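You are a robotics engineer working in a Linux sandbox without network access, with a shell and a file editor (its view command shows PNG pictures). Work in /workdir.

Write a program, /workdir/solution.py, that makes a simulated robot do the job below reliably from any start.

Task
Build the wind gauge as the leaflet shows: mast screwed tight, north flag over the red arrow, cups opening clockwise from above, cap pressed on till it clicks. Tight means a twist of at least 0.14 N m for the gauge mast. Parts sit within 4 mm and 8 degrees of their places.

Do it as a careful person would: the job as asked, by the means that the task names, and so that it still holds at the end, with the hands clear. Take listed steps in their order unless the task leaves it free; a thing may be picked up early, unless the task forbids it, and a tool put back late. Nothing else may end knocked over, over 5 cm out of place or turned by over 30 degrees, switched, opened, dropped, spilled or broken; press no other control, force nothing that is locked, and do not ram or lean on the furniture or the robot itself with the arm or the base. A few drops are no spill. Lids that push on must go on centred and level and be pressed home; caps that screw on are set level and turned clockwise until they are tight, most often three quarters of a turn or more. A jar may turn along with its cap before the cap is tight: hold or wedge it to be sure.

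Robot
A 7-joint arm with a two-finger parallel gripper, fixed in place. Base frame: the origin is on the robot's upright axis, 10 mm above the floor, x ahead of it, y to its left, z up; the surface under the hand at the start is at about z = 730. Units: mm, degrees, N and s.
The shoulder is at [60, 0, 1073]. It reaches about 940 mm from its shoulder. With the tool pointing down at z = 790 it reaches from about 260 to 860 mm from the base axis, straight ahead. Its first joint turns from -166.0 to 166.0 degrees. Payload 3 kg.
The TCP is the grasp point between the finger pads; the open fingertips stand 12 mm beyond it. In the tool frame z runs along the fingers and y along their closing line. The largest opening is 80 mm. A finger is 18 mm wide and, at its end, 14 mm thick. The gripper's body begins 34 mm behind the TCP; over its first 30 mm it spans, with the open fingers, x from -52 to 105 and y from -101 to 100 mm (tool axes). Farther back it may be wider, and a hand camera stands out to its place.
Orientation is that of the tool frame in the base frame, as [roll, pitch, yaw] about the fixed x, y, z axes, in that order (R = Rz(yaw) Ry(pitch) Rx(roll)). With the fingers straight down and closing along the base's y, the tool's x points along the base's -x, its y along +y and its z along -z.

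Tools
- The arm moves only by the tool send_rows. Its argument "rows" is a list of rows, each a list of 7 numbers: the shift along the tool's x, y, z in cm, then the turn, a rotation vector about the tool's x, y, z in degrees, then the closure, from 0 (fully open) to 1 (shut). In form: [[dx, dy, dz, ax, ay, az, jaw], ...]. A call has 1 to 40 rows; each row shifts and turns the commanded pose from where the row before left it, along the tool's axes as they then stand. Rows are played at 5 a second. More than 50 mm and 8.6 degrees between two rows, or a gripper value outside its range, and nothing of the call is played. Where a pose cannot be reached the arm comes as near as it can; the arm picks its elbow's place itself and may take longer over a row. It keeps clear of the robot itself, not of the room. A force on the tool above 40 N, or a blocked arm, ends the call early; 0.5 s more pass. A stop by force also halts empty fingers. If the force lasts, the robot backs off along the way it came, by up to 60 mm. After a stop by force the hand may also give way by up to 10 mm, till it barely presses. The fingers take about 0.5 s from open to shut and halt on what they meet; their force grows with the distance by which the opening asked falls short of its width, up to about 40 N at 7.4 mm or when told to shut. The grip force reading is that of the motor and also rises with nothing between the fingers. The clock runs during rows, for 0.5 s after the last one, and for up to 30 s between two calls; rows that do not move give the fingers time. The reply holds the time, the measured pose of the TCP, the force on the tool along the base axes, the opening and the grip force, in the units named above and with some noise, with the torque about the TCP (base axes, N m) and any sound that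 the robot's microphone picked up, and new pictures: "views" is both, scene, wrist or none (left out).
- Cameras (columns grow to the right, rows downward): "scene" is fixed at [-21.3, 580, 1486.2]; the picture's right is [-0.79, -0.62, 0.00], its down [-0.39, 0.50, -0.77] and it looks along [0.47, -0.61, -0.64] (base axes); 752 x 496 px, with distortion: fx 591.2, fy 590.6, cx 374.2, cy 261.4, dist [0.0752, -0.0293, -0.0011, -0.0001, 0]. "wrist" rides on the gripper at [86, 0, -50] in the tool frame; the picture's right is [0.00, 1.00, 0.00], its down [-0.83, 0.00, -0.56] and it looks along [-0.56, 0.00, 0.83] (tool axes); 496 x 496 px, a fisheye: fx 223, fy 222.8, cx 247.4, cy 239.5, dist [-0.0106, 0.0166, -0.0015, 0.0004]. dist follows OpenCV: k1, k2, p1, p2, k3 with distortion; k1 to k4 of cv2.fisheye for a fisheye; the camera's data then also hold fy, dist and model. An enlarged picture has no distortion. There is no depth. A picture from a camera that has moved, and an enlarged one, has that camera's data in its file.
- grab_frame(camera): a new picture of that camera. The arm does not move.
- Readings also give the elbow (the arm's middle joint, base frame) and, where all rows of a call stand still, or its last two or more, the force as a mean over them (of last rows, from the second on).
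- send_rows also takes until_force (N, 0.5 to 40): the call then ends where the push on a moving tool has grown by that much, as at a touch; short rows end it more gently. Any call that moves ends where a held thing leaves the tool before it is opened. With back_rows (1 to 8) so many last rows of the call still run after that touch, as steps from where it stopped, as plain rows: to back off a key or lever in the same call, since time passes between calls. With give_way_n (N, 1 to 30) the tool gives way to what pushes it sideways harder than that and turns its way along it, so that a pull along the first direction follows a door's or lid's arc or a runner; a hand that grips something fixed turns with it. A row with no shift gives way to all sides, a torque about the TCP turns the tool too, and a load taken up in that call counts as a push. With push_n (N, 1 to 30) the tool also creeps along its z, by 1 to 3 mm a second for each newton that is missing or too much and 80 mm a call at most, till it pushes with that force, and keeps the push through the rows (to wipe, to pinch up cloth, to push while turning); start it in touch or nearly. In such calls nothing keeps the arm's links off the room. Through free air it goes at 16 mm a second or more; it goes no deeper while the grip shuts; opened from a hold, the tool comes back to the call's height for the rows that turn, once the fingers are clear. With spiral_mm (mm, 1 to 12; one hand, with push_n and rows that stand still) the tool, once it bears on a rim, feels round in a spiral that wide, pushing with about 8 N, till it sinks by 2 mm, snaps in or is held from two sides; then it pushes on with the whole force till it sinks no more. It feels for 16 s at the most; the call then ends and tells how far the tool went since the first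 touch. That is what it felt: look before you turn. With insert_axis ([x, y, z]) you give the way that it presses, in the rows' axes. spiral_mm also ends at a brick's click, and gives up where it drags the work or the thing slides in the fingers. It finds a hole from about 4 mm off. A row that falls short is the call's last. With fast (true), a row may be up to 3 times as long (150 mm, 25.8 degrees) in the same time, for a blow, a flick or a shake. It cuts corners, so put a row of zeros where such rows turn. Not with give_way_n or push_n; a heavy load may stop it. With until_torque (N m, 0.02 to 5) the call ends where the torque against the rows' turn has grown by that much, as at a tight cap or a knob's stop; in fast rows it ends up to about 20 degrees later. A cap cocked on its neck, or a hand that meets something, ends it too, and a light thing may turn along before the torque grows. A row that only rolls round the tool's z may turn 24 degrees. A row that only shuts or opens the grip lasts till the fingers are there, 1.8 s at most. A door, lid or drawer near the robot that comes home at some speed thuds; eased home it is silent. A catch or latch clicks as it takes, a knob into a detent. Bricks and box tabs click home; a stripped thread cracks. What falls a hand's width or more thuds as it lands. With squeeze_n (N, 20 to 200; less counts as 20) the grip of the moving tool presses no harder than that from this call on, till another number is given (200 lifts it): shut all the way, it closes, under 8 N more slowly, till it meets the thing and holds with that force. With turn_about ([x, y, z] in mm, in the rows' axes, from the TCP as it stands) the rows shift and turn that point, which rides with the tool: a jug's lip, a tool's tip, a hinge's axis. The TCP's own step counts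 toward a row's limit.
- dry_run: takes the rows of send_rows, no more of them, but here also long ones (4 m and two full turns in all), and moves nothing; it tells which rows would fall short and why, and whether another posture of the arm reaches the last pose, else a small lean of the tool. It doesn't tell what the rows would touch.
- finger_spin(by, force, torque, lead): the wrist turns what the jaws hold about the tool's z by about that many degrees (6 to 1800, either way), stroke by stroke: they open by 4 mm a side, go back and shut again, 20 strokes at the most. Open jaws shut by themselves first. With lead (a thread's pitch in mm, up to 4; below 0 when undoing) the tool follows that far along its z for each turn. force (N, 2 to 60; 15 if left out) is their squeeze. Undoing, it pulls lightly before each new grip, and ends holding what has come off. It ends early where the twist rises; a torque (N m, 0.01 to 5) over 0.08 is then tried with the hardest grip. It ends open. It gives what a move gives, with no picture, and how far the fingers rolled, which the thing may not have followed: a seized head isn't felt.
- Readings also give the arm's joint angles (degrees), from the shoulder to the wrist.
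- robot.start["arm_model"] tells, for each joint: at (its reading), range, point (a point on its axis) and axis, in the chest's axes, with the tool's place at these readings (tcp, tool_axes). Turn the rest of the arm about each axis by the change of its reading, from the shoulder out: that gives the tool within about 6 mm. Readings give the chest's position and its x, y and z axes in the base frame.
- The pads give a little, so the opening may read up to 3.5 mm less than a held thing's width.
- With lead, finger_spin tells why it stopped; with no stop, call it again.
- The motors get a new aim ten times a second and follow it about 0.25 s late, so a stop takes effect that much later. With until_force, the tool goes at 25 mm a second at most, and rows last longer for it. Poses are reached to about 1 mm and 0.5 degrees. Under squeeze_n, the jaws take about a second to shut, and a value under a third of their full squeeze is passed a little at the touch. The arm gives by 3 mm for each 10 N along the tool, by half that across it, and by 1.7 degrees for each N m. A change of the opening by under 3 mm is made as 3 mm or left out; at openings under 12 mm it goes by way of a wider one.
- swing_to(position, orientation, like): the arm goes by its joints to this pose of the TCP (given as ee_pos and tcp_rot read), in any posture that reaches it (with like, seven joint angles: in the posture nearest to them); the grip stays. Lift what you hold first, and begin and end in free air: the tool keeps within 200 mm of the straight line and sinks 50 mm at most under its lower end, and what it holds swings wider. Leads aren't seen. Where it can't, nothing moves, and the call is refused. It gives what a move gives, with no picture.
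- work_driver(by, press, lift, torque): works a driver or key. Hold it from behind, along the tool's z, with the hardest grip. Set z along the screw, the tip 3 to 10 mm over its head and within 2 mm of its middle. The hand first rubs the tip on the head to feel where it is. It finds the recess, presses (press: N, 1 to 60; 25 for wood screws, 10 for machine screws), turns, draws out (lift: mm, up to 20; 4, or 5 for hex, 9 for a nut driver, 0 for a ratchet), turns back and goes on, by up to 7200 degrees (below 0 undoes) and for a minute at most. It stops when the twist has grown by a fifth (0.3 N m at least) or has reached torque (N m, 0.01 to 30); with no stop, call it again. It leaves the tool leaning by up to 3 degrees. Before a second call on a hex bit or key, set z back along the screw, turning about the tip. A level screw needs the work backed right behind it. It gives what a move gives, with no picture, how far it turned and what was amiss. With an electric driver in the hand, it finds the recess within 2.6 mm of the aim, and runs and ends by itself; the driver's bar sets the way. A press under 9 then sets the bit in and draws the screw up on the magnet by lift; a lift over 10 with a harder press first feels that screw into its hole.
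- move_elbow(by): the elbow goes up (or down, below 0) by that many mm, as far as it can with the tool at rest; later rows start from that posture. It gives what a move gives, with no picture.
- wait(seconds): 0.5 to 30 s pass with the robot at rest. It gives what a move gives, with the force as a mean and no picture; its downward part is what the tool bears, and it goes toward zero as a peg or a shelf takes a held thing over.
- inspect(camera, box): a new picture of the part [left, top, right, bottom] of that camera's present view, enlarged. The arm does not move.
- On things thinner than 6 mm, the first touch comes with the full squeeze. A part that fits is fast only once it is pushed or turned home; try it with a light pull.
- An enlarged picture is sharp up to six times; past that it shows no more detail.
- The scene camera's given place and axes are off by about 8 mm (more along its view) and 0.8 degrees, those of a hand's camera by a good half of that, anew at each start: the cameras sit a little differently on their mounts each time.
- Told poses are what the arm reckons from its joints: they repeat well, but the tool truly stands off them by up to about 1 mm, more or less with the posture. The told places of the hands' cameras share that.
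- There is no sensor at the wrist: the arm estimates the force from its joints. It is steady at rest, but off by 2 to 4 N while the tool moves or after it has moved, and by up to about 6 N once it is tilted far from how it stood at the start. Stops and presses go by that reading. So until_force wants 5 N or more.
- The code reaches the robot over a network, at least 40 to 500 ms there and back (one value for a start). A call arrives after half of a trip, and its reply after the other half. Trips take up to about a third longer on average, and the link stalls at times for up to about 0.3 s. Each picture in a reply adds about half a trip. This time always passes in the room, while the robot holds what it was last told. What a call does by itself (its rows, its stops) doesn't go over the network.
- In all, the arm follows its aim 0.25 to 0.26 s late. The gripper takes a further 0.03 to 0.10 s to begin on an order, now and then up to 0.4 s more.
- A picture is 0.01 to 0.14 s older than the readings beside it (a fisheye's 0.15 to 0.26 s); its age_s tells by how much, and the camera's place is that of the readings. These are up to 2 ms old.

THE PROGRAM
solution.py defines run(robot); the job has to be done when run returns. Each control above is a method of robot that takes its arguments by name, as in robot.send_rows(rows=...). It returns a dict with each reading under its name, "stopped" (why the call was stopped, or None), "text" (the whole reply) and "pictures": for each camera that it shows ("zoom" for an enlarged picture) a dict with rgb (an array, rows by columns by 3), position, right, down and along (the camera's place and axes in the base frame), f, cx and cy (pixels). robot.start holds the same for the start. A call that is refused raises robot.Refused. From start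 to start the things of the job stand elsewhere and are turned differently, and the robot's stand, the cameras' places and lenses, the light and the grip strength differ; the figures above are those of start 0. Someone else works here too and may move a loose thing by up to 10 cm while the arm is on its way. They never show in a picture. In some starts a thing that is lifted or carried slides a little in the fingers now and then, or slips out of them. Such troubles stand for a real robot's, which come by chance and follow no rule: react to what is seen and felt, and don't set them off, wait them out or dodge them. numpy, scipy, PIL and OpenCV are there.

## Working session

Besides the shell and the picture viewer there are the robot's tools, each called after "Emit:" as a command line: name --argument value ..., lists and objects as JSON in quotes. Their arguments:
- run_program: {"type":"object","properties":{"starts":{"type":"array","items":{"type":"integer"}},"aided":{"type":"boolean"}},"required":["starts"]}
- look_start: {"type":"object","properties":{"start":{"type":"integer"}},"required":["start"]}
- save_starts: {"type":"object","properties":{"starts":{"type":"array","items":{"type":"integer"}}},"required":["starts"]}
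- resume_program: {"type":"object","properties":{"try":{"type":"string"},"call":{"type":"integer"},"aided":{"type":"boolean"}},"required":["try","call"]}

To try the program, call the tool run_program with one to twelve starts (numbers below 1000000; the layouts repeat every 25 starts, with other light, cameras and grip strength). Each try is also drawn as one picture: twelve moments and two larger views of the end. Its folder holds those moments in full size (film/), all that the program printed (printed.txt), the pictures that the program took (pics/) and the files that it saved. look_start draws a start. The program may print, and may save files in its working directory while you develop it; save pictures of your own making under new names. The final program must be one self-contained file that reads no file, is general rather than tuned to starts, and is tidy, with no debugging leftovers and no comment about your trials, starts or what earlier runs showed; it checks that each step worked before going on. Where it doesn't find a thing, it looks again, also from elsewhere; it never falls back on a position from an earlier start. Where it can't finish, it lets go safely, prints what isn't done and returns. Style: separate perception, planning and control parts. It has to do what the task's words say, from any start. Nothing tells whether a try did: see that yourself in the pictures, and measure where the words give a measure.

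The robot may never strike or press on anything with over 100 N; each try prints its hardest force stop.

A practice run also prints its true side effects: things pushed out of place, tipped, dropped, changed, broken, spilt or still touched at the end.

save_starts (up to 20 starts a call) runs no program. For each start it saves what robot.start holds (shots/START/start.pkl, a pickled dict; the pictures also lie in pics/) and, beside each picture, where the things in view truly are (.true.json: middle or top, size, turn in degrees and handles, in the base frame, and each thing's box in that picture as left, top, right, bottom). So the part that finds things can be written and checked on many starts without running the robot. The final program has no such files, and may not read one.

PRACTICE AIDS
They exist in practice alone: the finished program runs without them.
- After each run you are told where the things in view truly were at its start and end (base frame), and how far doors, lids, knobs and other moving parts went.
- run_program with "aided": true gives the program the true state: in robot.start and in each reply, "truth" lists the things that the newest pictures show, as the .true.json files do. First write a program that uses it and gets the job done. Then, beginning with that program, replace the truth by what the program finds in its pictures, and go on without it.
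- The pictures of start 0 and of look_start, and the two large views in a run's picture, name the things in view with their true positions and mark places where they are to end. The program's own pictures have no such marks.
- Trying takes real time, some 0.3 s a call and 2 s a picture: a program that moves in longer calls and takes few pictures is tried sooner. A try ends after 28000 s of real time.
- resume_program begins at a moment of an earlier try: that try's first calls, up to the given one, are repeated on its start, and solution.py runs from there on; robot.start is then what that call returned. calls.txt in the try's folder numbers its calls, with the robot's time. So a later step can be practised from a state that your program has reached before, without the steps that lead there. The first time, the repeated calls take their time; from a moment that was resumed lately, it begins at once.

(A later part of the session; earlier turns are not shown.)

```bash
cd /workdir && cat src/36_locate.py src/40_arm.py src/42_world.py src/46_leaflet.py
```

```text
LIKELY, SURE, CERTAIN = 0.3, 0.5, 0.57


def levelled(kind, fit, views):
    """The fit with the part set flat, where it is nearly so and the views bear that out as well."""
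    score, T = fit
    middle = apply(T, kind.shape.middle)
    if not kind.period and abs(T[2, 2]) < 0.7:
        T = T @ turn("z", heading(T[2, :2]) - 90)
    if kind.period == 180 and T[2, 1] < -0.5:
        T = T @ turn("z", 180)
    up = max((T[:3, :3] @ rest[2, :3] for rest in kind.rests + kind.falls), key=lambda v: v[2])
    tilt = angle_between(up, UP)
    stands_on_tenon = kind.has_tenon and T[2, 2] > 0.7
    if np.radians(tilt) * kind.shape.radius < 5 and not stands_on_tenon:
        flat = from_vector(np.r_[middle, unit(np.cross(up, UP)) * tilt]) @ shift(*-middle) @ T
        views = showing(views, middle)[:3]
        flat = fit_pose(kind.shape, flat, views, (2, 1.2, 0.7), LEVEL)
        flat_score = support(kind.shape, flat, views)
        if flat_score > score - 0.03:
            return flat_score, flat
    return score, T


def homes(kind, base):
    """The poses in which the tray's fittings hold a part of this kind."""
    if kind is MAST:
        return [base @ MAST_RING]
    if kind in (TAIL, POINTER):
        return [base @ holder @ shift(z=ARM_HEIGHT) @ turn("z", yaw) for holder in HOLDERS for yaw in (0, 180)]
    return []


def polished(kind, T, views):
    """The best of the fits that begin a little off this pose."""
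    middle = apply(T, kind.shape.middle)
    jolts = np.random.default_rng(0).normal(0, (2, 2, 4, 2, 2, 160 / kind.shape.radius), (10, 6))
    return max((refine(kind.shape, shift(*middle) @ from_vector(jolt) @ shift(*-middle) @ T, views) for jolt in jolts),
               key=lambda fit: fit[0])


def locate(kind, views, guesses, spots, reach, plausible):
    """The best (support, pose) for a part: at one of the guessed poses, or else near one of the spots."""
    def guessed():
        tried = [refine(kind.shape, T, views) for T in guesses]
        return [right_side_up(fit, views) if kind is CUP else fit for fit in tried]

    def best_polished():
        return [polished(kind, T, views) for score, T in fits[:4] if score > LIKELY - 0.05]

    fits = []
    for stage in (guessed, functools.partial(search, kind, views, spots, reach), best_polished,
                  functools.partial(search, kind, views, spots, reach, unusual=True), best_polished):
        fits = sorted(fits + [fit for fit in stage() if plausible(fit[1])], key=lambda fit: -fit[0])
        if fits and fits[0][0] > CERTAIN:
            break
    return levelled(kind, fits[0], views) if fits else (0.0, None)


def locate_leaflet(view, base):
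    """The pose of the leaflet, which stands behind the tray, or None."""
    template = Template(LEAFLET.shape)
    guesses = [template.slid(base @ shift(0, y, TABLE_LEVEL) @ turn("z", yaw), view, 70)
               for y in range(150, 300, 15) for yaw in range(-30, 31)]
    poses = [fit_pose(LEAFLET.shape, T, [view], (12, 8, 4, 2), (30, 30, 0.01, 0.01, 0.01, 10))
             for _, T in distinct(guesses, LEAFLET.shape, 8, 8)]
    T = max(poses, key=lambda P: edge_support(LEAFLET.shape, P, [view]))
    return T if edge_support(LEAFLET.shape, T, [view]) > 0.4 else None


def locate_held(kind, held, tool, view):
    """The best (support, pose in the tool frame) for a held part, which may have slid or swung between the pads."""
    def fitted(T, slack):
        T = fit_pose(kind.shape, tool @ T, [view], (1.5 * slack, slack, 0.7, 0.5),
                     (slack, 0.3, slack, 1, 5 * slack, 1), tool)
        return support(kind.shape, T, [view]), inverse(tool) @ T

    best = fitted(held, 1.0)
    if best[0] < SURE:
        down = -tool[:3, :3].T @ way_out(tool)
        others = [fitted(shift(*down * slide) @ turn("y", swing) @ held, 2.5)
                  for slide in (0, 4, 8, 13) for swing in (0, -8, 8, -18, 18, -30, 30)]
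        other = max(others, key=lambda fit: fit[0])
        best = other if other[0] > best[0] + 0.04 else best
    return best


# =============================================================================
# Planning: the arm's kinematics
# =============================================================================

JOINT_MARGIN = 4.0
STRAIGHTEST_ELBOW = 34.0
JOINT_EASE = np.array([1, 1, 0.4, 1, 1, 1, 1.5])
JOINT_EFFORT = np.array([1, 1, 1, 1, 0.5, 0.5, 0.3])


class Kinematics:
    """Forward and inverse kinematics of the arm, for many postures at once."""

    def __init__(self, start):
        model = start["arm_model"]
        chest = pose(start["chest position"], np.array(start["chest axes"]).T)
        self.rest = np.array(model["at"], float)
        self.low, self.high = np.array(model["range"], float).T
        self.points = apply(chest, model["point"])
        self.axes = unit(model["axis"]) @ chest[:3, :3].T
        self.tool = chest @ pose(model["tcp"], np.array(model["tool_axes"]).T)
        self.shoulder = self.points[0]
        self._wrist = apply(inverse(self.tool), self.points[6])
        self._length = np.linalg.norm(np.diff(self.points[[0, 3, 5, 6]], axis=0), axis=1).sum()
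        self._cross = np.array([np.cross(np.eye(3), axis) for axis in self.axes])

    def chain(self, joints):
        """For n postures: each joint's point and axis, and the tool's pose."""
        angles = np.radians(np.atleast_2d(joints) - self.rest)[..., None, None]
        turns = np.eye(3) + np.sin(angles) * self._cross + (1 - np.cos(angles)) * (self._cross @ self._cross)
        count = len(turns)
        R, point = np.broadcast_to(np.eye(3), (count, 3, 3)), np.tile(self.shoulder, (count, 1))
        points, axes = np.empty((count, 7, 3)), np.empty((count, 7, 3))
        links = np.diff(np.r_[self.points, self.tool[None, :3, 3]], axis=0)
        for j in range(7):
            points[:, j], axes[:, j] = point, R @ self.axes[j]
            R = R @ turns[:, j]
            point = point + R @ links[j]
        tools = np.tile(np.eye(4), (count, 1, 1))
        tools[:, :3, :3], tools[:, :3, 3] = R @ self.tool[:3, :3], point
        return points, axes, tools

    def tool_at(self, joints):
        return self.chain(joints)[2][0]

    def may_reach(self, tool):
        """A quick test that rules out poses far beyond the arm's length."""
        return np.linalg.norm(apply(tool, self._wrist) - self.shoulder) < self._length

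    def solve(self, targets, seeds, rounds=40):
        """Postures near the seeds that reach the targets, and which of them do."""
        joints = np.array(np.atleast_2d(seeds), float)
        targets = np.broadcast_to(targets, (len(joints), 4, 4))
        low, high = self.low + JOINT_MARGIN, self.high - JOINT_MARGIN
        low[3] = STRAIGHTEST_ELBOW
        reached = np.zeros(len(joints), bool)
        for _ in range(rounds):
            busy = np.flatnonzero(~reached)
            if len(busy) == 0:
                break
            q, goal = joints[busy], targets[busy]
            points, axes, tools = self.chain(q)
            twist = Rotation.from_matrix(goal[:, :3, :3] @ tools[:, :3, :3].transpose(0, 2, 1)).as_rotvec()
            error = np.c_[(goal[:, :3, 3] - tools[:, :3, 3]) / 300, twist]
            size = np.linalg.norm(error, axis=1)
            reached[busy] = size < 1e-3
            J = np.concatenate([np.cross(axes, tools[:, None, :3, 3] - points) / 300, axes], axis=2)
            push = (J @ error[..., None])[..., 0]
            ease = JOINT_EASE * ~(((q <= low) & (push < 0)) | ((q >= high) & (push > 0)))
            eased = J * ease[..., None]
            damping = (2e-5 + 0.02 * size ** 2)[:, None, None] * np.eye(6)
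            step = np.degrees(eased @ np.linalg.solve(J.transpose(0, 2, 1) @ eased + damping, error[..., None]))[..., 0]
            step *= np.minimum(1, 25 / np.maximum(np.abs(step).max(axis=1, keepdims=True), 1e-9))
            joints[busy] = np.clip(q + step, low, high)
        return joints, reached

    def seeds(self, target):
        """Elbow-up postures that face the target, to start the search from."""
        bearing = heading(target[:3, 3] - 200 * target[:3, 2] - self.shoulder)
        seeds = np.array([[bearing - 0.7 * swivel, 25, swivel, 100, 0, 55, 0] for swivel in (0, -35, 35)], float)
        for seed, tool in zip(seeds, self.chain(seeds)[2]):
            swing = np.cross(tool[:3, 2], target[:3, 2])
            aligned = from_vector(np.r_[0, 0, 0, unit(swing) * angle_between(tool[:3, 2], target[:3, 2])]) @ tool
            roll = heading(aligned[:3, :3].T @ target[:3, 0])
            centre = (self.low[6] + self.high[6]) / 2
            seed[6] = centre + wrap(roll - centre)
        return seeds

    def strain(self, joints):
        """How awkward postures are: near a limit, stretched out, or with the elbow swung aside."""
        joints = np.atleast_2d(joints)
        room = np.minimum(joints - self.low, self.high - joints)
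        room[:, 3] = np.minimum(room[:, 3], joints[:, 3] - STRAIGHTEST_ELBOW + 3)
        return np.sum(np.maximum(1 - room / 25, 0) ** 2, axis=1) * 3 + (joints[:, 2] / 70) ** 2 + (joints[:, 4] / 150) ** 2

    def postures(self, targets):
        """For each target the postures that reach it, the easiest first."""
        if len(targets) == 0:
            return []
        seeds = np.array([self.seeds(target) for target in targets])
        count = seeds.shape[1]
        joints, reached = self.solve(np.repeat(np.array(targets), count, axis=0), seeds.reshape(-1, 7))
        found = [q[ok] for q, ok in zip(joints.reshape(-1, count, 7), reached.reshape(-1, count))]
        return [q[np.argsort(self.strain(q))] if len(q) else q for q in found]


# =============================================================================
# Planning: what is where, and how near the hand comes to it
# =============================================================================

def tapered(*levels):
    """A solid from rectangles (z, xs, ys)."""
    return Solid([(x, y, z) for z, xs, ys in levels for x in xs for y in ys])


@functools.lru_cache(maxsize=None)
def hand_shape(opening):
    """The hand in the tool frame. All but the fingers are a few mm too large, to keep them farther from things."""
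    h = opening / 2
    finger = [tapered((12, span(18), (h, h + 14)), (-6, span(18), (h, h + 15))),
              tapered((-6, span(18), (h + 3, h + 15)), (-23, span(21), (h + 10, h + 27)), (-36, span(21), (h + 10, h + 27)))]
    body = tapered((-33, span(35), span(204)), (-41, span(45), span(210)), (-100, span(68), span(210)), (-128, span(68), span(210)))
    camera = box((64, 109), span(50), (-93, -30))
    bracket = tapered((-87, (25, 30), span(40)), (-100, (25, 85), span(40)), (-66, (80, 85), span(40)))
    connector = box((-54, -20), span(38), (-88, -45))
    wrist = lathe([(50, -108), (54, -250)], sides=12)
    pilot = box((-70, 70), (20, 92), (-155, -109))
    return Shape(finger + [piece.moved(turn("z", 180)) for piece in finger] + [body, camera, bracket, connector, wrist, pilot])


@functools.lru_cache(maxsize=None)
def hand_outline(opening):
    """What the wrist camera sees of the hand: the fingers and the body."""
    return Shape(hand_shape(opening).solids[:5])


def ring(radius, y):
    return [(x, y, z) for x, z, _ in circle(radius, 0, 12)]


# The arm's links about the wrist's bend, whose axis is y; z runs along the forearm or along the tool.
FOREARM = Shape([Solid(circle(56, -265, 12) + circle(56, -210, 12) + ring(50, 40) + ring(48, 110) + ring(35, 130)),
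                 lathe([(60, -384), (56, -265)], sides=12)])
WRIST = Shape([Solid(ring(49, -45) + ring(49, 45) + [(x + 88, y, z) for x, y, z in circle(45, -82, 12) + circle(45, 51, 12)])])


@dataclass(eq=False)
class Part:
    """One of the kit's parts. Its pose is None while it is held or lost; it is mounted once it is where it belongs."""
    kind: Kind
    pose: np.ndarray = None
    mounted: bool = False
    seat: "Seat" = None

    @property
    def middle(self):
        return apply(self.pose, self.kind.shape.middle)


@dataclass(eq=False)
class Seat:
    """A place on a carrier, into which a part slides from above by depth.

    It may be let go at any of the drops above the place, and stands proud of it until it is fastened.
    """
    carrier: Part
    place: np.ndarray
    depth: float
    drops: tuple = (0,)
    proud: float = 0.0

    @property
    def pose(self):
        return self.carrier.pose @ self.place

    def misfit(self, part):
        """How far the part is from the place: sideways, upward, and in degrees. Parts that spin on the mast may point any way."""
        T = inverse(self.pose) @ part.pose
        if part.kind in SPINNERS or not part.kind.period:
            angle = angle_between(T[:3, 2], UP)
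        else:
            angle = min(gap(T, twin)[1] for twin in part.kind.twins())
        return np.array([np.linalg.norm(T[:2, 3]), T[2, 3], angle])

    def aligned(self, part):
        """Of the part's poses that look alike, the one that is nearest to the place."""
        return min((part.pose @ twin for twin in part.kind.twins()), key=lambda T: gap(T, self.pose)[1])

    def holds(self, part, loosely=False):
        sideways, upward, angle = self.misfit(part)
        return sideways < 3.5 and -3.5 < upward < 3 + loosely * self.proud and angle < 7


def slot(carrier, angle=0.0, reach=0.0):
    return Seat(carrier, turn("z", angle) @ shift(reach, 0, ARM_HEIGHT), TENON)


class World:
    """What is known of the bench. The tray's frame is where the base first stood."""

    def __init__(self, tray):
        self.base = Part(BASE, mounted=True)
        self.holders = [Part(HOLDER, mounted=True) for _ in HOLDERS]
        self.parts = [Part(kind) for kind in KINDS]
        self.leaflet = None
        self.lay_out(tray)

    def lay_out(self, tray):
        self.tray = self.base.pose = tray
        for holder, T in zip(self.holders, HOLDERS):
            holder.pose = tray @ T

    def part(self, kind):
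        return next(part for part in self.parts if part.kind is kind)

    def loose_parts(self):
        return [part for part in self.parts if not part.mounted and part.pose is not None]

    def move(self, part, T):
        """Notes a part's new pose, and with it those of the parts that it carries."""
        for other in self.parts:
            if other.seat and other.seat.carrier is part and other.pose is not None:
                self.move(other, T @ inverse(part.pose) @ other.pose)
        part.pose = T

    @contextlib.contextmanager
    def supposing(self, *lifted):
        """For the time of a plan, the world without these parts; all poses are put back afterwards."""
        poses = [part.pose for part in self.parts]
        for part in lifted:
            part.pose = None
        try:
            yield
        finally:
            for part, T in zip(self.parts, poses):
                part.pose = T

    def bodies(self, without=()):
        """The shape and pose of everything on the tray."""
        parts = [part for part in (self.base, *self.holders, *self.parts) if part.pose is not None and part not in without]
        return [(shape, self.tray @ T) for shape, T in FITTINGS] + [(part.kind.shape, part.pose) for part in parts]

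    def obstacles(self, without=(), cluttered=False):
        leaflet = self.tray @ LEAFLET_NEAREST if self.leaflet is None else self.leaflet
        blocks = [block.moved(self.tray) for block in GROUND + KEEP_OUT + [CLUTTER] * cluttered]
        blocks += [BASE.shape.solids[0].moved(self.base.pose), LEAFLET_BULK.solids[0].moved(leaflet)]
        clouds = [apply(T, shape.cloud) for shape, T in self.bodies(without)]
        return Obstacles(Shape(blocks), clouds + [apply(leaflet, LEAFLET_BULK.edge)])


class Obstacles:
    """Large convex blocks, and clouds of points for the small things."""

    def __init__(self, blocks, clouds):
        self.blocks, self.clouds = blocks, clouds
        self.lows = np.array([cloud.min(axis=0) for cloud in clouds])
        self.highs = np.array([cloud.max(axis=0) for cloud in clouds])

    def points_within(self, low, high):
        near = np.flatnonzero(np.all((self.lows < high) & (self.highs > low), axis=1))
        return np.concatenate([self.clouds[k] for k in near]) if len(near) else np.zeros((0, 3))

    def clearance(self, shape, T, enough):
        """How far the shape at this pose stays from everything, up to enough."""
        corners = apply(T, shape.corners)
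        least = min(enough, self.blocks.distance(corners).min())
        points = self.points_within(corners.min(axis=0) - enough, corners.max(axis=0) + enough)
        local = T[:3, :3].T @ (points - T[:3, 3]).T
        near = np.all((local > shape.low[:, None] - enough) & (local < shape.high[:, None] + enough), axis=0)
        return min(least, shape.distance(local[:, near].T).min()) if near.any() else least


# =============================================================================
# Planning: the steps of the leaflet
# =============================================================================

class Assembly:
    """Which part goes where, in the leaflet's order.

    A lying flag has to be brought in from the side, past an empty arm of the cross. So the
    south flag goes in last, from above, and is stood up in a holder while that can still be done.
    """

    def __init__(self, planner):
        self.planner, self.world = planner, planner.world
        base, cross, mast, boom, rotor = self.world.base, *map(self.world.part, (CROSS, MAST, BOOM, ROTOR))

        def on_mast(level, yaw=0.0, **more):
            return [Seat(mast, shift(z=level - SQUARE_TOP) @ turn("z", yaw), MAST_TOP - level, **more)]

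        self.compass = {flag: slot(cross, -90 * k, CROSS_REACH) for k, flag in enumerate(FLAGS)}
        self.racks = [slot(holder) for holder in self.world.holders]
        seats = {CROSS: [Seat(base, shift(z=BOSS_TOP), SQUARE_TOP - BOSS_TOP)],
                 MAST: [Seat(base, shift(z=SQUARE_TOP), STUD_TOP - SQUARE_TOP, (THREAD_LENGTH,), THREAD_LENGTH)],
                 **{flag: [self.compass[flag]] for flag in (NORTH, WEST, EAST, SOUTH)},
                 BEARING: on_mast(BEARING_LEVEL, drops=tuple(range(0, 49, 8))),
                 BOOM: on_mast(BOOM_LEVEL),
                 POINTER: [slot(boom, 180, BOOM_REACH)],
                 TAIL: [slot(boom, 0, BOOM_REACH)],
                 SLEEVE: on_mast(SLEEVE_LEVEL, drops=(0, 6, 12, 20)),
                 ROTOR: on_mast(ROTOR_LEVEL, yaw=90),
                 CUP: [slot(rotor, angle, ROTOR_REACH) for angle in (0, 120, 240)],
                 CAP: on_mast(CAP_LEVEL, drops=(2, 4), proud=2)}
        self.cleared = set()
        self.steps = {part: seats[kind] for kind in seats for part in self.world.parts if part.kind is kind}

    def seats(self, part):
        """The seats that are left for this part."""
        taken = [other.seat for other in self.world.parts if other.mounted and other is not part]
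        return [seat for seat in self.steps[part] if seat not in taken]

    def _roomy(self, part, seats):
        """Those of the seats in which the part would touch nothing else."""
        def room(seat):
            obstacles = self.world.obstacles(without=(part, seat.carrier))
            return min(obstacles.clearance(part.kind.shape, seat.pose @ shift(z=4) @ twin, 4) for twin in part.kind.twins())

        return [seat for seat in seats if room(seat) >= 4]

    def free_racks(self, part):
        """The three free holders that are farthest from the other loose flags."""
        flags = [other.middle for other in self.world.loose_parts() if other.kind in FLAGS and other is not part]
        return sorted(self._roomy(part, self.racks),
                      key=lambda seat: -min((np.linalg.norm(seat.pose[:3, 3] - flag) for flag in flags), default=0))[:3]

    def next_transfer(self, part, seats):
        stands = [seat for seat in self.compass.values() if seat not in (*seats, part.seat)] if part.kind in FLAGS else []
        if part.kind.has_tenon and part.seat not in self.racks:
            stands += [seat for seat in self.racks if seat not in seats]
        goals = seat_goals(part.kind, seats) + seat_goals(part.kind, self._roomy(part, stands), cost=3.0)
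        return self.planner.toward(part, goals) or self.make_room(part, goals)

    def aside(self, part):
        """A transfer that takes the part out of the way. What stands in a holder only goes to another."""
        part.seat = part.seat or next((seat for seat in self.racks if seat.holds(part)), None)
        return self.planner.aside(part, [seat for seat in self.free_racks(part) if seat is not part.seat])

    def make_room(self, part, goals):
        """The transfer that takes away the neighbour which is most in the part's way, or None. None is taken twice."""
        def hindrance(other):
            corners = apply(other.pose, other.kind.shape.corners)
            distances = cdist(corners[:, :2], [part.middle[:2], goals[0].pose[:2, 3]]).min(axis=1)
            return np.max(2 * (corners[:, 2] - self.world.tray[2, 3]) - distances)

        def blocks(other):
            with self.world.supposing(other):
                return self.planner.toward(part, goals) is not None

        others = [other for other in self.world.loose_parts() if other is not part and (other, part) not in self.cleared]
        others = sorted(others, key=hindrance, reverse=True)[:5]
        return next(filter(None, map(self.aside, itertools.chain(filter(blocks, others), others[:2]))), None)

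    def hemmed_in(self):
        """The parts that lie so near the base that the growing gauge would keep the hand from them."""
        parts = []
        with self.world.supposing():
            for k, (part, seats) in enumerate(self.steps.items()):
                if part.pose is not None and np.linalg.norm((part.middle - self.world.base.middle)[:2]) < 330:
                    if len(self.planner.picks(part)) < 25:
                        parts.append(part)
                part.pose = seats[k % len(seats)].pose
        return parts
```

```bash
cd /workdir && cat src/44_planner.py; cat dev/hooks.py dev/resume.py dev/mkres.py dev/x_foot.py dev/lg.sh dev/io.sh dev/ed.py
```

```text
# =============================================================================
# Planning: ways for the hand
# =============================================================================

MARGIN, ARM_MARGIN = 0.8, 12.0
FREE_AIR = 20.0
PAD_MIDDLE, FINGERTIP = 3.0, 12.0
HEADROOM = 12.0


@dataclass
class Load:
    """The jaws' opening, and the shape that they hold with its pose in the tool frame."""
    opening: float
    shape: Shape = None
    held: np.ndarray = None

    def clearance(self, obstacles, tool, enough):
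        least = obstacles.clearance(hand_shape(round(self.opening)), tool, enough)
        return least if self.shape is None else obstacles.clearance(self.shape, tool @ self.held, least)


@dataclass
class Approach:
    """Tool poses joined by straight lines, from free air to the work, and the posture at the first."""
    poses: list
    posture: np.ndarray


def way_out(tool):
    """The most upward direction along the pads' faces."""
    closing = tool[:3, 1]
    return unit(UP - closing[2] * closing)


class Router:
    """Finds ways from free air to the work, and swings through free air."""

    def __init__(self, kinematics, world):
        self.kinematics, self.world = kinematics, world

    def arm_room(self, obstacles, posture, enough):
        """By how much the forearm and the wrist exceed their margin, up to enough."""
        (points,), (axes,), _ = self.kinematics.chain(posture)
        forearm = pose(points[5], np.c_[np.cross(axes[5], axes[4]), axes[5], axes[4]])
        wrist = pose(points[5], np.c_[np.cross(axes[6], axes[5]), -axes[5], axes[6]])
        return obstacles.clearance(WRIST, wrist, obstacles.clearance(FOREARM, forearm, enough + ARM_MARGIN)) - ARM_MARGIN

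    def room(self, obstacles, postures, load):
        """The clearance of the arm, the hand and its load in each posture, up to FREE_AIR."""
        return (self.arm_room(obstacles, posture, load.clearance(obstacles, tool, FREE_AIR))
                for posture, tool in zip(np.atleast_2d(postures), self.kinematics.chain(postures)[2]))

    def is_free(self, obstacles, posture, load):
        return next(self.room(obstacles, posture, load)) > FREE_AIR - 0.01

    def follow(self, posture, tool):
        """The posture after a short straight move to this pose, or None where the arm can't follow."""
        (after,), (reached,) = self.kinematics.solve(tool, posture)
        return after if reached and np.abs(after - posture).max() < 30 else None

    def gate(self, tool, posture, load):
        """The nearest pose in free air that a straight move reaches, with its posture; or None."""
        near, wide = self.world.obstacles(), self.world.obstacles(cluttered=True)
        inward = unit((self.kinematics.shoulder - tool[:3, 3]) * (1, 1, 0))
        outward = unit((tool[:3, 3] - self.world.tray[:3, 3]) * (1, 1, 0))
        least, least_for_arm = load.clearance(near, tool, 4.0) - 0.6, self.arm_room(near, posture, 0.0) - 2
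        ways = [(way, posture) for way in unit([UP, UP - tool[:3, 2], -tool[:3, 2], 2 * UP + inward, UP + outward])]
        for length in np.arange(0, 330, 8.0):
            open_ways = []
            for way, posture in ways:
                T = shift(*way * length) @ tool
                posture = self.follow(posture, T) if load.clearance(near, T, 4.0) >= least else None
                if posture is not None and self.arm_room(near, posture, 0.0) >= least_for_arm:
                    if self.is_free(wide, posture, load):
                        return T, posture
                    open_ways.append((way, posture))
            ways = open_ways
        return None

    def approach(self, tool, posture, lift, load):
        """The way to a tool pose that ends with a move against the vector lift, or None."""
        hover = shift(*lift) @ tool
        obstacles = self.world.obstacles()
        for share in np.linspace(0, 1, 4):
            posture = self.follow(posture, shift(*lift * share) @ tool)
            if posture is None or self.arm_room(obstacles, posture, 0.0) < -2:
                return None
        gate = self.gate(hover, posture, load)
        return gate and Approach([gate[0], hover, tool], gate[1])

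    def raised(self, posture):
        """Postures with the tool higher up and nearer to the robot."""
        tool = self.kinematics.tool_at(posture)
        inward = (self.kinematics.shoulder - tool[:3, 3]) * (1, 1, 0)
        pull = unit(inward) * np.clip(np.linalg.norm(inward) - 480, -60, 150)
        targets = [shift(*UP * rise + share * pull) @ tool for rise in (50, 120, 200, 280) for share in (0, 1)]
        postures, reached = self.kinematics.solve(np.array(targets), [posture] * len(targets))
        return list(postures[reached])

    def swings(self, start, end, load):
        """Lists of postures through which the arm can swing from start to end, the best first: short, and with a load over the tray."""
        obstacles = self.world.obstacles(cluttered=True)
        least = min(14.0, *(room - 1 for room in self.room(obstacles, [start, end], load)))
        nodes = [start, end] + self.raised(start) + self.raised(end) + self.raised((start + end) / 2)

        @functools.lru_cache(maxsize=None)
        def is_clear(a, b):
            distance, angle = gap(self.kinematics.tool_at(nodes[a]), self.kinematics.tool_at(nodes[b]))
            count = int(max(distance / 15 + angle / 6, np.abs(nodes[a] - nodes[b]).max() / 4)) + 3
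            return all(room >= least for room in self.room(obstacles, np.linspace(nodes[a], nodes[b], count), load))

        @functools.lru_cache(maxsize=None)
        def cost(a, b):
            effort = 25 + np.linalg.norm((nodes[a] - nodes[b]) * JOINT_EFFORT)
            if load.shape is None:
                return effort
            places = apply(inverse(self.world.tray), self.kinematics.chain(np.linspace(nodes[a], nodes[b], 7))[2][:, :3, 3])
            return effort * (1 + np.maximum(TRAY_FRONT + 60 - places[:, 1], 0).mean() / 30)

        paths = [(0, *stops, 1) for count in range(3) for stops in itertools.permutations(range(2, len(nodes)), count)]
        for path in sorted(paths, key=lambda path: sum(map(cost, path, path[1:]))):
            if all(is_clear(a, b) for a, b in zip(path, path[1:])):
                yield [nodes[k] for k in path[1:]]

    def viewpoints(self, point, distance, sights, mount, start, load):
        """Postures in free air from which the wrist camera sees the point, the best first.

        sights holds (direction of sight, cost) pairs; mount is the camera's pose in the tool frame.
        """
        obstacles = self.world.obstacles(cluttered=True)
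        tools, costs = [], []
        for sight, cost in sights:
            for bearing in heading(point - self.kinematics.shoulder) + np.arange(0, 360, 90):
                across = unit(np.cross(sight, turn("z", bearing)[:3, 0]))
                camera = pose(point - distance * sight, np.c_[np.cross(across, sight), across, sight])
                tools.append(camera @ turn("y", 20) @ shift(*-mount[:3, 3]))
                costs.append(cost)
        options = [(cost + self.kinematics.strain(found[0])[0] + np.linalg.norm((found[0] - start) * JOINT_EFFORT) / 100, found[0])
                   for cost, found in zip(costs, self.kinematics.postures(tools)) if len(found)]
        for _, posture in sorted(options, key=lambda option: option[0]):
            if self.is_free(obstacles, posture, load):
                yield posture


# =============================================================================
# Planning: grips, and transfers of a part from where it lies to where it belongs
# =============================================================================

@dataclass
class Grip:
    """How the hand takes a part: the tool's pose in the part's frame, and the opening on the way there."""
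    hold: Hold
    tool: np.ndarray
    opening: float
    cost: float


@dataclass
class Goal:
    """A pose for a part, reached straight down from lift mm above; without a seat, it is on the tray."""
    pose: np.ndarray
    lift: float
    cost: float = 0.0
    seat: Seat = None


@dataclass
class Transfer:
    part: Part
    grip: Grip
    goal: Goal
    cost: float
    way_in: Approach = None


def release_opening(hold):
    return float(np.clip(hold.width + 8, 13, 80))


def seat_goals(kind, seats, cost=0.0):
    return [Goal(seat.pose @ shift(z=drop) @ twin, seat.depth - drop + HEADROOM, cost + drop / 20, seat)
            for seat in seats for twin in kind.twins() for drop in seat.drops]


def parking_goals(poses, costs=itertools.repeat(0.0)):
    """A part that lay askew may have to be let go a little above the tray."""
    return [Goal(shift(z=drop) @ T, 20, cost + drop / 3) for T, cost in zip(poses, costs) for drop in (0.6, 2, 4, 7, 11)]


def bite(points):
    """How far inside the pads' outline these points of the tool frame lie."""
    return np.minimum(9 - np.abs(points[:, 0]), np.minimum(points[:, 2] + 5.3, FINGERTIP - points[:, 2]))


class Planner:
    """Chooses grips that suit both ends of a transfer."""
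    LEANS = range(-80, 81, 5)

    def __init__(self, router):
        self.router, self.kinematics, self.world = router, router.kinematics, router.world
        self.shunned = []

    def grips(self, kind, T, obstacles):
        """The grips on a part at this pose that leave the hand clear of the obstacles."""
        own = apply(T, kind.shape.cloud)
        grips = []
        for hold, flip in itertools.product(kind.holds, (1, -1)):
            frame = T @ hold.frame
            closing, out = flip * frame[:3, 1], way_out(frame)
            if abs(closing[2]) > 0.8:
                continue
            axes = np.c_[np.cross(closing, -out), closing, -out]
            for lean, (x, z, cost) in itertools.product(self.LEANS, hold.anchors):
                tool = pose(apply(frame, (x, 0, z)), axes) @ turn("y", lean) @ shift(z=-PAD_MIDDLE)
                if not self.kinematics.may_reach(tool):
                    continue
                for spare, penalty in ((12, 0), (6, 0.7)):
                    opening = max(hold.width + spare, 13.0)
                    clear = self._backed_off(tool, out, opening, obstacles)
                    weakness = None if clear is None else self._weakness(hold, frame, clear, own)
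                    if weakness is not None:
                        grips.append(Grip(hold, inverse(T) @ clear, opening, cost + penalty + weakness + abs(lean) / 50))
                        break
        return grips

    def rough_grips(self, kind, T, obstacles):
        """Level grips across a part's bulk in all directions, which do to move it to a better place."""
        own = apply(T, kind.shape.cloud)
        grips = []
        for point, yaw, lean in itertools.product((own.mean(axis=0), (own.mean(axis=0) + T[:3, 3]) / 2), range(0, 360, 15),
                                                  range(-20, 61, 10)):
            tool = shift(*point) @ turn("z", yaw) @ UPSIDE_DOWN @ turn("y", lean) @ shift(z=-PAD_MIDDLE)
            local = apply(inverse(tool), own)
            across = local[np.abs(local[:, 0]) < 11, 1]
            tool, opening = tool @ shift(y=(across.min() + across.max()) / 2), np.ptp(across) + 10
            tool = self._backed_off(tool, UP, opening, obstacles) if opening <= 80 and self.kinematics.may_reach(tool) else None
            if tool is not None:
                local = apply(inverse(tool), own)
                caught = np.sum(bite(local) > 0.5)
                if caught >= 12 and hand_shape(round(opening)).distance(local).min() > MARGIN:
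                    hold = Hold(inverse(T) @ tool, np.ptp(across), squeeze=LIGHT_SQUEEZE)
                    grips.append(Grip(hold, hold.frame, opening, 3 + 60 / caught + abs(lean) / 50))
        return grips

    @staticmethod
    def _backed_off(tool, out, opening, obstacles):
        """The tool's pose drawn back just far enough to clear the obstacles, or None."""
        back = 0.0
        for _ in range(6):
            T = shift(*out * back) @ tool
            lack = MARGIN - obstacles.clearance(hand_shape(round(opening)), T, MARGIN)
            if lack < 0.05:
                return T
            back += lack / out[2]
            if back > 16:
                break
        return None

    @staticmethod
    def _weakness(hold, frame, tool, own):
        """The cost of a small touch between the pads and the part; None where the hand can't hold it so."""
        back = inverse(tool)
        points = apply(back @ frame, np.insert(hold.patch, 1, 0, axis=1))
        depths = bite(points)
        size = np.linalg.norm(np.ptp(points[depths > 0], axis=0)) if depths.max() > 1.5 else 0
        if size < 2.5 or hand_shape(round(hold.width) + 3).distance(apply(back, own)).min() < 0.3:
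            return None
        return 12 / size + 2 / depths.max()

    def _ease(self, tools, openings, obstacles, lifts, margin=MARGIN - 0.2):
        """For each tool pose how hard it is to work there; None where it can't be done."""
        results = [None] * len(tools)
        tight = {}
        for k, (tool, opening, moves) in enumerate(zip(tools, openings, lifts)):
            if tool[2, 2] < -0.08 - 0.04 * margin and self.kinematics.may_reach(tool):
                hand = hand_shape(round(opening))
                if obstacles.clearance(hand, tool, MARGIN) > margin:
                    steps = [shift(*move * share) @ tool for move in moves
                             for share in np.linspace(0, 1, int(np.linalg.norm(move) / 8) + 2)[1:]]
                    least = min(obstacles.clearance(hand, T, 4.0) for T in steps)
                    if least > margin:
                        tight[k] = (4 - least) / 4 + 2 * sum(np.all(np.less(gap(tool, T), (20, 18))) for T in self.shunned)
        for k, found in zip(tight, self.kinematics.postures([tools[k] for k in tight])):
            for posture in found:
                room = self.router.arm_room(obstacles, posture, 20.0)
                if room > margin:
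                    results[k] = tight[k] + (20 - room) / 20 + self.kinematics.strain(posture)[0]
                    break
        return results

    def _reachable(self, grips, T, obstacles):
        tools = [T @ grip.tool for grip in grips]
        eases = self._ease(tools, [grip.opening for grip in grips], obstacles, [[30 * way_out(tool)] for tool in tools])
        return sorted((replace(grip, cost=grip.cost + ease) for grip, ease in zip(grips, eases) if ease is not None),
                      key=lambda grip: grip.cost)

    def picks(self, part, rough=False):
        """The grips with which the arm can take the part, the best first."""
        obstacles = self.world.obstacles(without=(part,))
        grips = (self.rough_grips if rough else self.grips)(part.kind, part.pose, obstacles)
        return self._reachable(grips, part.pose, obstacles)

    def placements(self, part, grips, goals, enough=12, **options):
        """Transfers that bring the part to a goal with one of the grips, the best first."""
        obstacles = self.world.obstacles(without=(part,))
        pairs = sorted((Transfer(part, grip, goal, grip.cost + goal.cost) for grip in grips for goal in goals), key=lambda t: t.cost)
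        found = []
        for first in range(0, min(len(pairs), 20000), 200):
            batch = pairs[first:first + 200]
            if len(found) >= enough and found[enough - 1].cost < batch[0].cost + 0.5:
                break
            tools = [t.goal.pose @ t.grip.tool for t in batch]
            eases = self._ease(tools, [release_opening(t.grip.hold) for t in batch], obstacles,
                               [[t.goal.lift * UP, 25 * way_out(tool)] for t, tool in zip(batch, tools)], **options)
            found += [replace(t, cost=t.cost + ease) for t, ease in zip(batch, eases) if ease is not None]
            found.sort(key=lambda t: t.cost)
        return found

    def way_to_pick(self, part, grip):
        tool = part.pose @ grip.tool
        return self.way(tool, 30 * way_out(tool), Load(grip.opening))

    def way_to_place(self, transfer):
        load = Load(transfer.grip.hold.width, transfer.part.kind.shape, inverse(transfer.grip.tool))
        with self.world.supposing(transfer.part):
            return self.way(transfer.goal.pose @ transfer.grip.tool, transfer.goal.lift * UP, load)

    def way(self, tool, lift, load):
        ways = (self.router.approach(tool, posture, lift, load) for posture in self.kinematics.postures([tool])[0])
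        return next(filter(None, ways), None)

    def way_to_any(self, tools, opening):
        """The way down to the easiest of these poses of the empty hand, or None."""
        eases = self._ease(tools, [opening] * len(tools), self.world.obstacles(), [[30 * UP]] * len(tools))
        ranked = sorted((ease, k) for k, ease in enumerate(eases) if ease is not None)
        return next(filter(None, (self.way(tools[k], 30 * UP, Load(opening)) for _, k in ranked)), None)

    def direct(self, part, grips, goals):
        """The best transfer of the part to one of the goals, or None."""
        ways = {}
        for transfer in self.placements(part, grips, goals)[:40]:
            if id(transfer.grip) not in ways:
                ways[id(transfer.grip)] = self.way_to_pick(part, transfer.grip)
            transfer.way_in = ways[id(transfer.grip)]
            if transfer.way_in and self.way_to_place(transfer):
                return transfer
        return None

    def free_spots(self, part, count=7):
        """Clear places on the tray for the part, the handiest first."""
        spots = apply(self.world.tray, [(x, y, 0) for x in range(-400, 401, 20) for y in range(-170, 81, 20)])
        points = np.concatenate(self.world.obstacles(without=(part,)).clouds)
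        tall = np.r_[points[points[:, 2] > self.world.tray[2, 3] + 35], apply(self.world.base.pose, circle(100, 0))]
        room = cKDTree(np.r_[points, tall][:, :2]).query(spots[:, :2])[0] - part.kind.shape.radius
        elbow_room = cKDTree(tall[:, :2]).query(spots[:, :2])[0]
        reach = np.linalg.norm((spots - self.kinematics.shoulder)[:, :2], axis=1)
        merit = np.minimum(room, 40) / 20 + np.minimum(elbow_room, 150) / 50 - np.abs(reach - 500) / 120
        chosen = []
        for k in np.argsort(-merit):
            if room[k] > 8 and len(chosen) < count and all(np.linalg.norm(spots[k] - other) > 70 for other in chosen):
                chosen.append(spots[k])
        return chosen

    def parking_poses(self, part, rest):
        """The part's poses at free places and in various directions, for one way of resting."""
        return [set_down(part.kind.shape, turn("z", yaw) @ rest, spot) for spot in self.free_spots(part) for yaw in range(0, 360, 30)]

    @staticmethod
    def tray_rests(kind):
        return [rest for rest in kind.rests if not kind.has_tenon or rest[2, 2] < 0.5] or kind.falls

    def staged(self, part, grips, goals):
        """The best transfer to a free place from which another grip brings the part to a goal, or None."""
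        obstacles = self.world.obstacles(without=(part,))
        ground = Obstacles(obstacles.blocks, obstacles.clouds[-1:])
        poses, costs = [], []
        for family in filter(None, (self.parking_poses(part, rest) for rest in self.tray_rests(part.kind) if grips)):
            finals = {}
            for transfer in self.placements(part, self.grips(part.kind, family[0], ground), goals, enough=30)[:40]:
                if len(finals) < 12 and id(transfer.grip) not in finals and self.way_to_place(transfer):
                    finals[id(transfer.grip)] = replace(transfer.grip, cost=transfer.cost)
            for T in family:
                reachable = self._reachable(list(finals.values()), T, obstacles)
                if reachable:
                    poses.append(T)
                    costs.append(reachable[0].cost + 1.5 / len(reachable))
        return self.direct(part, thinned(np.array(grips), 40), parking_goals(poses, costs))

    def aside(self, part, stands=()):
        """The best transfer to one of the stands or to any other free place, or None."""
        def elsewhere(rests):
            poses = [T for rest in rests for T in self.parking_poses(part, rest)
                     if np.linalg.norm(apply(T, part.kind.shape.middle) - part.middle) > 60]
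            return parking_goals(poses, np.linspace(0, 2, len(poses)))

        grips = thinned(np.array(self.picks(part)), 40)
        transfer = self.direct(part, grips, seat_goals(part.kind, stands)) if part.kind.has_tenon else None
        if transfer or part.seat:
            return transfer
        return (self.direct(part, grips, elsewhere(self.tray_rests(part.kind)))
                or self.direct(part, self.picks(part, rough=True)[:40], elsewhere([pose(axes=part.pose[:3, :3])])))

    def toward(self, part, goals):
        """The next transfer on the part's way to a goal, or None. Where no one grip does, it is first laid down elsewhere."""
        grips = self.picks(part)
        return self.direct(part, grips, goals) or self.staged(part, grips, goals) or (self.aside(part) if len(grips) < 15 else None)


import os, pickle, time, builtins
np.set_printoptions(suppress=True, precision=2, linewidth=200)
_T0 = time.time(); _N = [0, 0]
def _fmt(a):
    if isinstance(a, np.ndarray) and a.shape == (4, 4): a = to_vector(a).round()
    if isinstance(a, np.ndarray): return '[' + ' '.join('%g' % round(float(x), 1) for x in a.ravel()) + ']'
    return '%.2f' % a if isinstance(a, float) else str(a)
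def log(*a):
    open('log.txt', 'a').write('%d %d ' % (_N[1], time.time() - _T0) + ' '.join(map(_fmt, a)).replace('\n', ' / ') + '\n')
def print(*a):
    log('PRINT', *a)
    if not str(a[0]).startswith('Setback'): builtins.print(*a)
def _draw(view, items, text):
    im = view.rgb.copy()
    for shape, T in items:
        i = visible_edges(shape, T, view)
        for p in view.project(apply(T, shape.edge[i])): cv2.circle(im, tuple((p * 8).round().astype(int).tolist()), 6, (0, 255, 255), -1, cv2.LINE_AA, 3)
    cv2.putText(im, text, (3, 22), 0, .7, (0, 0, 0), 4); cv2.putText(im, text, (3, 22), 0, .7, (255, 255, 0), 2)
    return im
def _shape_id(shape):
    for k in KINDS + [BASE, LEAFLET, HOLDER]:
        if k.shape is shape: return k.name
    for j, (s, _) in enumerate(FITTINGS):
        if s is shape: return j
    return ('hand', round(shape.solids[0].corners[:, 1].min() * 2))
def _save(name, views, items, extra):
    os.makedirs('ov', exist_ok=True); _N[0] += 1
    log('#%d' % _N[0], name, *extra)
    views = [v for v in views if v]
    for j, v in enumerate(views):
        cv2.imwrite('ov/%03d_%d.jpg' % (_N[0], j), _draw(v, items, '%d %s' % (_N[0], name))[..., ::-1])
    pickle.dump(dict(name=name, items=[(_shape_id(s), T) for s, T in items], views=[dict(call=_CALL[id(v.rgb)], f=v.f, centre=v.centre, told=v.told, camera=v.camera, blockers=[(_shape_id(s), T) for s, T in v.blockers]) for v in views]), open('ov/%03d.pkl' % _N[0], 'wb'))
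def show(name, views, shape, T, *extra):
    _save(name, views, [] if T is None else [(shape, T)], extra)
def show_all(name, views, world):
    _save(name, views, [(p.kind.shape, p.pose) for p in world.parts if p.pose is not None], ())
def dump(world, planner):
    os.makedirs('ov', exist_ok=True)
    pickle.dump(dict(tray=world.tray, base=world.base.pose, leaflet=world.leaflet, parts=[(p.pose, p.mounted) for p in world.parts], kin=planner.kinematics.__dict__, shunned=planner.shunned), open('ov/w%04d.pkl' % _N[1], 'wb'))
def describe(t):
    if t is None: return None
    part = t.part; a = part.pose @ t.grip.tool; b = t.goal.pose @ t.grip.tool
    return '%s -> %s %s c%.1f %+d>%+d' % (part.kind.name, t.goal.seat.carrier.kind.name if t.goal.seat else 'park', 'R' if t.grip.hold.is_rough else 'h%d' % [h is t.grip.hold for h in part.kind.holds].index(True), t.cost, angle_between(a[:3, 2], -UP) * np.sign(a[2, 0]), angle_between(b[:3, 2], -UP) * np.sign(b[2, 0])) + ' tcp' + _fmt(t.grip.tool[:3, 3])
_CALL = {}
class Logged:
    def __init__(s, robot): s._r = robot; s.start = robot.start; s.Refused = robot.Refused
    def __getattr__(s, name):
        def call(**k):
            try: r = getattr(s._r, name)(**k)
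            except s._r.Refused as e:
                log('REFUSED', name, e, np.array(k.get('like', []))); raise
            _N[1] += 1
            if 'zoom' in r.get('pictures', {}): _CALL[id(r['pictures']['zoom']['rgb'])] = _N[1]
            kk = {a: (len(b), _fmt(np.sum(b, 0)[:6] * [10, 10, 10, 1, 1, 1])) if a == 'rows' else _fmt(np.array(b)) if isinstance(b, list) else b for a, b in k.items()}
            open('io.txt', 'a').write('%d %s %s -> %s\n' % (_N[1], name, kk, r['text'].replace('\n', ' / ')))
            if 'sound' in r['text'].lower() or 'heard' in r['text'].lower(): log('SOUND', [l for l in r['text'].split('\n') if 'sound' in l.lower() or 'heard' in l.lower()])
            return r
        return call


def job_from(robot, run, call):
    """A job with the world as the given run had it last before this call."""
    import glob
    d = '/workdir/runs/' + run
    s = int(run.split('start')[1])
    w = _W
    job = Job.__new__(Job)
    arm = Arm(robot)
    cameras = Cameras.__new__(Cameras); cameras.robot, cameras.arm = robot, arm
    cameras.lenses = {c: robot.grab_frame(camera=c)['pictures'][c] for c in ('scene', 'wrist')}
    cameras.told_mount = inverse(arm.tool) @ camera_pose(cameras.lenses['wrist']); cameras.error = w['error']
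    K = Kinematics.__new__(Kinematics); K.__dict__.update(w['kin'])
    job.world = W = World(w['tray']); W.base.pose = w['base']; W.leaflet = w['leaflet']
    router = Router(K, W)
    job.mover, job.planner = Mover(arm, router), Planner(router)
    job.assembly = Assembly(job.planner)
    job.scout = Scout(job.mover, cameras)
    job.handler = Handler(job.mover, job.scout, job.planner)
    for p, (T, m) in zip(W.parts, w['parts']): p.pose, p.mounted = T, m
    for p in W.parts:
        if p.pose is not None: p.seat = next((x for x in job.assembly.steps[p] + job.assembly.racks + list(job.assembly.compass.values()) if x.carrier.mounted and x.holds(p, True)), None)
    return job
# mkres.py RUN CALL EXTRA.py : builds solution.py with the world of that moment embedded
exec(open('/workdir/dev/lib.py').read())
import base64,subprocess
run,call=sys.argv[1],int(sys.argv[2])
w=pickle.load(open([f for f in sorted(glob.glob(f'/workdir/runs/{run}/ov/w*.pkl')) if int(f[-8:-4])<=call][-1],'rb'))
v=pickle.load(open(f'/workdir/runs/{run}/ov/003.pkl','rb'))['views'][0];w['error']=inverse(v['told'])@v['camera']
def plain(x):
    if isinstance(x,np.ndarray): return 'np.array(%r)'%x.tolist()
    if isinstance(x,dict): return '{'+','.join('%r:%s'%(k,plain(v)) for k,v in x.items())+'}'
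    if isinstance(x,(list,tuple)): return '['+','.join(map(plain,x))+']'
    return repr(x.item() if hasattr(x,'item') else x)
open('/tmp/extra.py','w').write('\n_W=%s\n_RUN=%r,%d\n'%(plain(w),run,call)+open('/workdir/dev/resume.py').read()+open(sys.argv[3]).read())
subprocess.run(['/workdir/dev/build.sh','/tmp/extra.py'])


def run(robot):
    robot = Logged(robot)
    job = job_from(robot, *_RUN); arm = job.mover.arm; W = job.world
    mast = W.part(MAST); mast.seat = job.assembly.steps[mast][0]; mast.pose = mast.seat.pose
    def yaw():
        r = robot.grab_frame(camera='scene')
        return [(t['name'][-5:], t['yaw']) for t in r['truth'] if t['name'] in ('gauge mast', 'compass cross')]
    for tq in (0.09, 0.1, 0.11):
        arm.spin(by=500 if tq < .095 else 60, force=60, lead=1.25, torque=tq); log(tq, yaw(), arm.text.split('fingers rolled')[1].replace('\n', ' ')[:50])
    arm.nudge(35 * UP)
    T = mast.pose @ shift(z=MAST_FOOT - 12)
    way = job.planner.way_to_any([T @ turn('z', y) @ UPSIDE_DOWN @ turn('y', l) @ shift(z=-PAD_MIDDLE) for y in range(0, 360, 15) for l in (-60, -50, -40, 40, 50, 60)], 30)
    arm.set_opening(30); job.mover.hover(way); job.handler._lower_onto(mast, way.poses[-1])
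    def twist(angle, **k):
        a = arm.tool; d = to_vector(inverse(a) @ T @ turn('z', -2) @ inverse(T) @ a)
        arm.play([d] * int(angle / 2), **k)
        return '%.1f' % gap(a, arm.tool)[1], (arm.stopped or '')[:70]
    for tq in (0.04, 0.07, 0.1, 0.15):
        log('free', tq, *twist(30, until_torque=tq)); arm.feel(way.poses[-1])
    for tq in (0.1, 0.12, 0.14, 0.16, 0.18, 0.2, 0.22, 0.25, 0.3):
        arm.set_opening(0); arm.settle()
        log('held', tq, *twist(30, until_torque=tq)); arm.set_opening(30); log(yaw())
        arm.feel(way.poses[-1])
#!/bin/bash
# lg.sh run [first last]: short log
awk -v a=${2:-0} -v b=${3:-99999} '$1>=a && $1<=b' /workdir/runs/$1/log.txt | sed -E 's/stopped in row [0-9]+: the force on the tool changed.*/STOP/; s/ \/ torque.*chest axes: \[\[[^/]*\]\]//' | cut -d' ' -f1,3- | cut -c1-160
#!/bin/bash
# io.sh run first last
sed -n "$2,$3p" /workdir/runs/$1/io.txt | sed -E 's# / chest position: \[[^]]*\]##; s# / chest axes: \[\[[^/]*\]\]##; s# / elbow: \[[^]]*\]##; s# / joints allow[^/]*##; s# / torque: \[[^]]*\]##; s#joint angles#q#; s#; the commanded pose.*##'
def sub(f, a, b, n=1):
    p='/workdir/'+(f if '/' in f else 'src/'+f); s=open(p).read()
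    assert s.count(a)>=1 and (n==0 or s.count(a)==n), (f, a, s.count(a))
    open(p,'w').write(s.replace(a,b))
def between(f, a, b, new):
    """replace from the start of a up to (not including) b"""
    p='/workdir/'+(f if '/' in f else 'src/'+f); s=open(p).read()
    assert s.count(a)==1,(f,a,s.count(a))
    i=s.index(a); j=len(s) if b is None else s.index(b,i+1)
    open(p,'w').write(s[:i]+new+s[j:])
```

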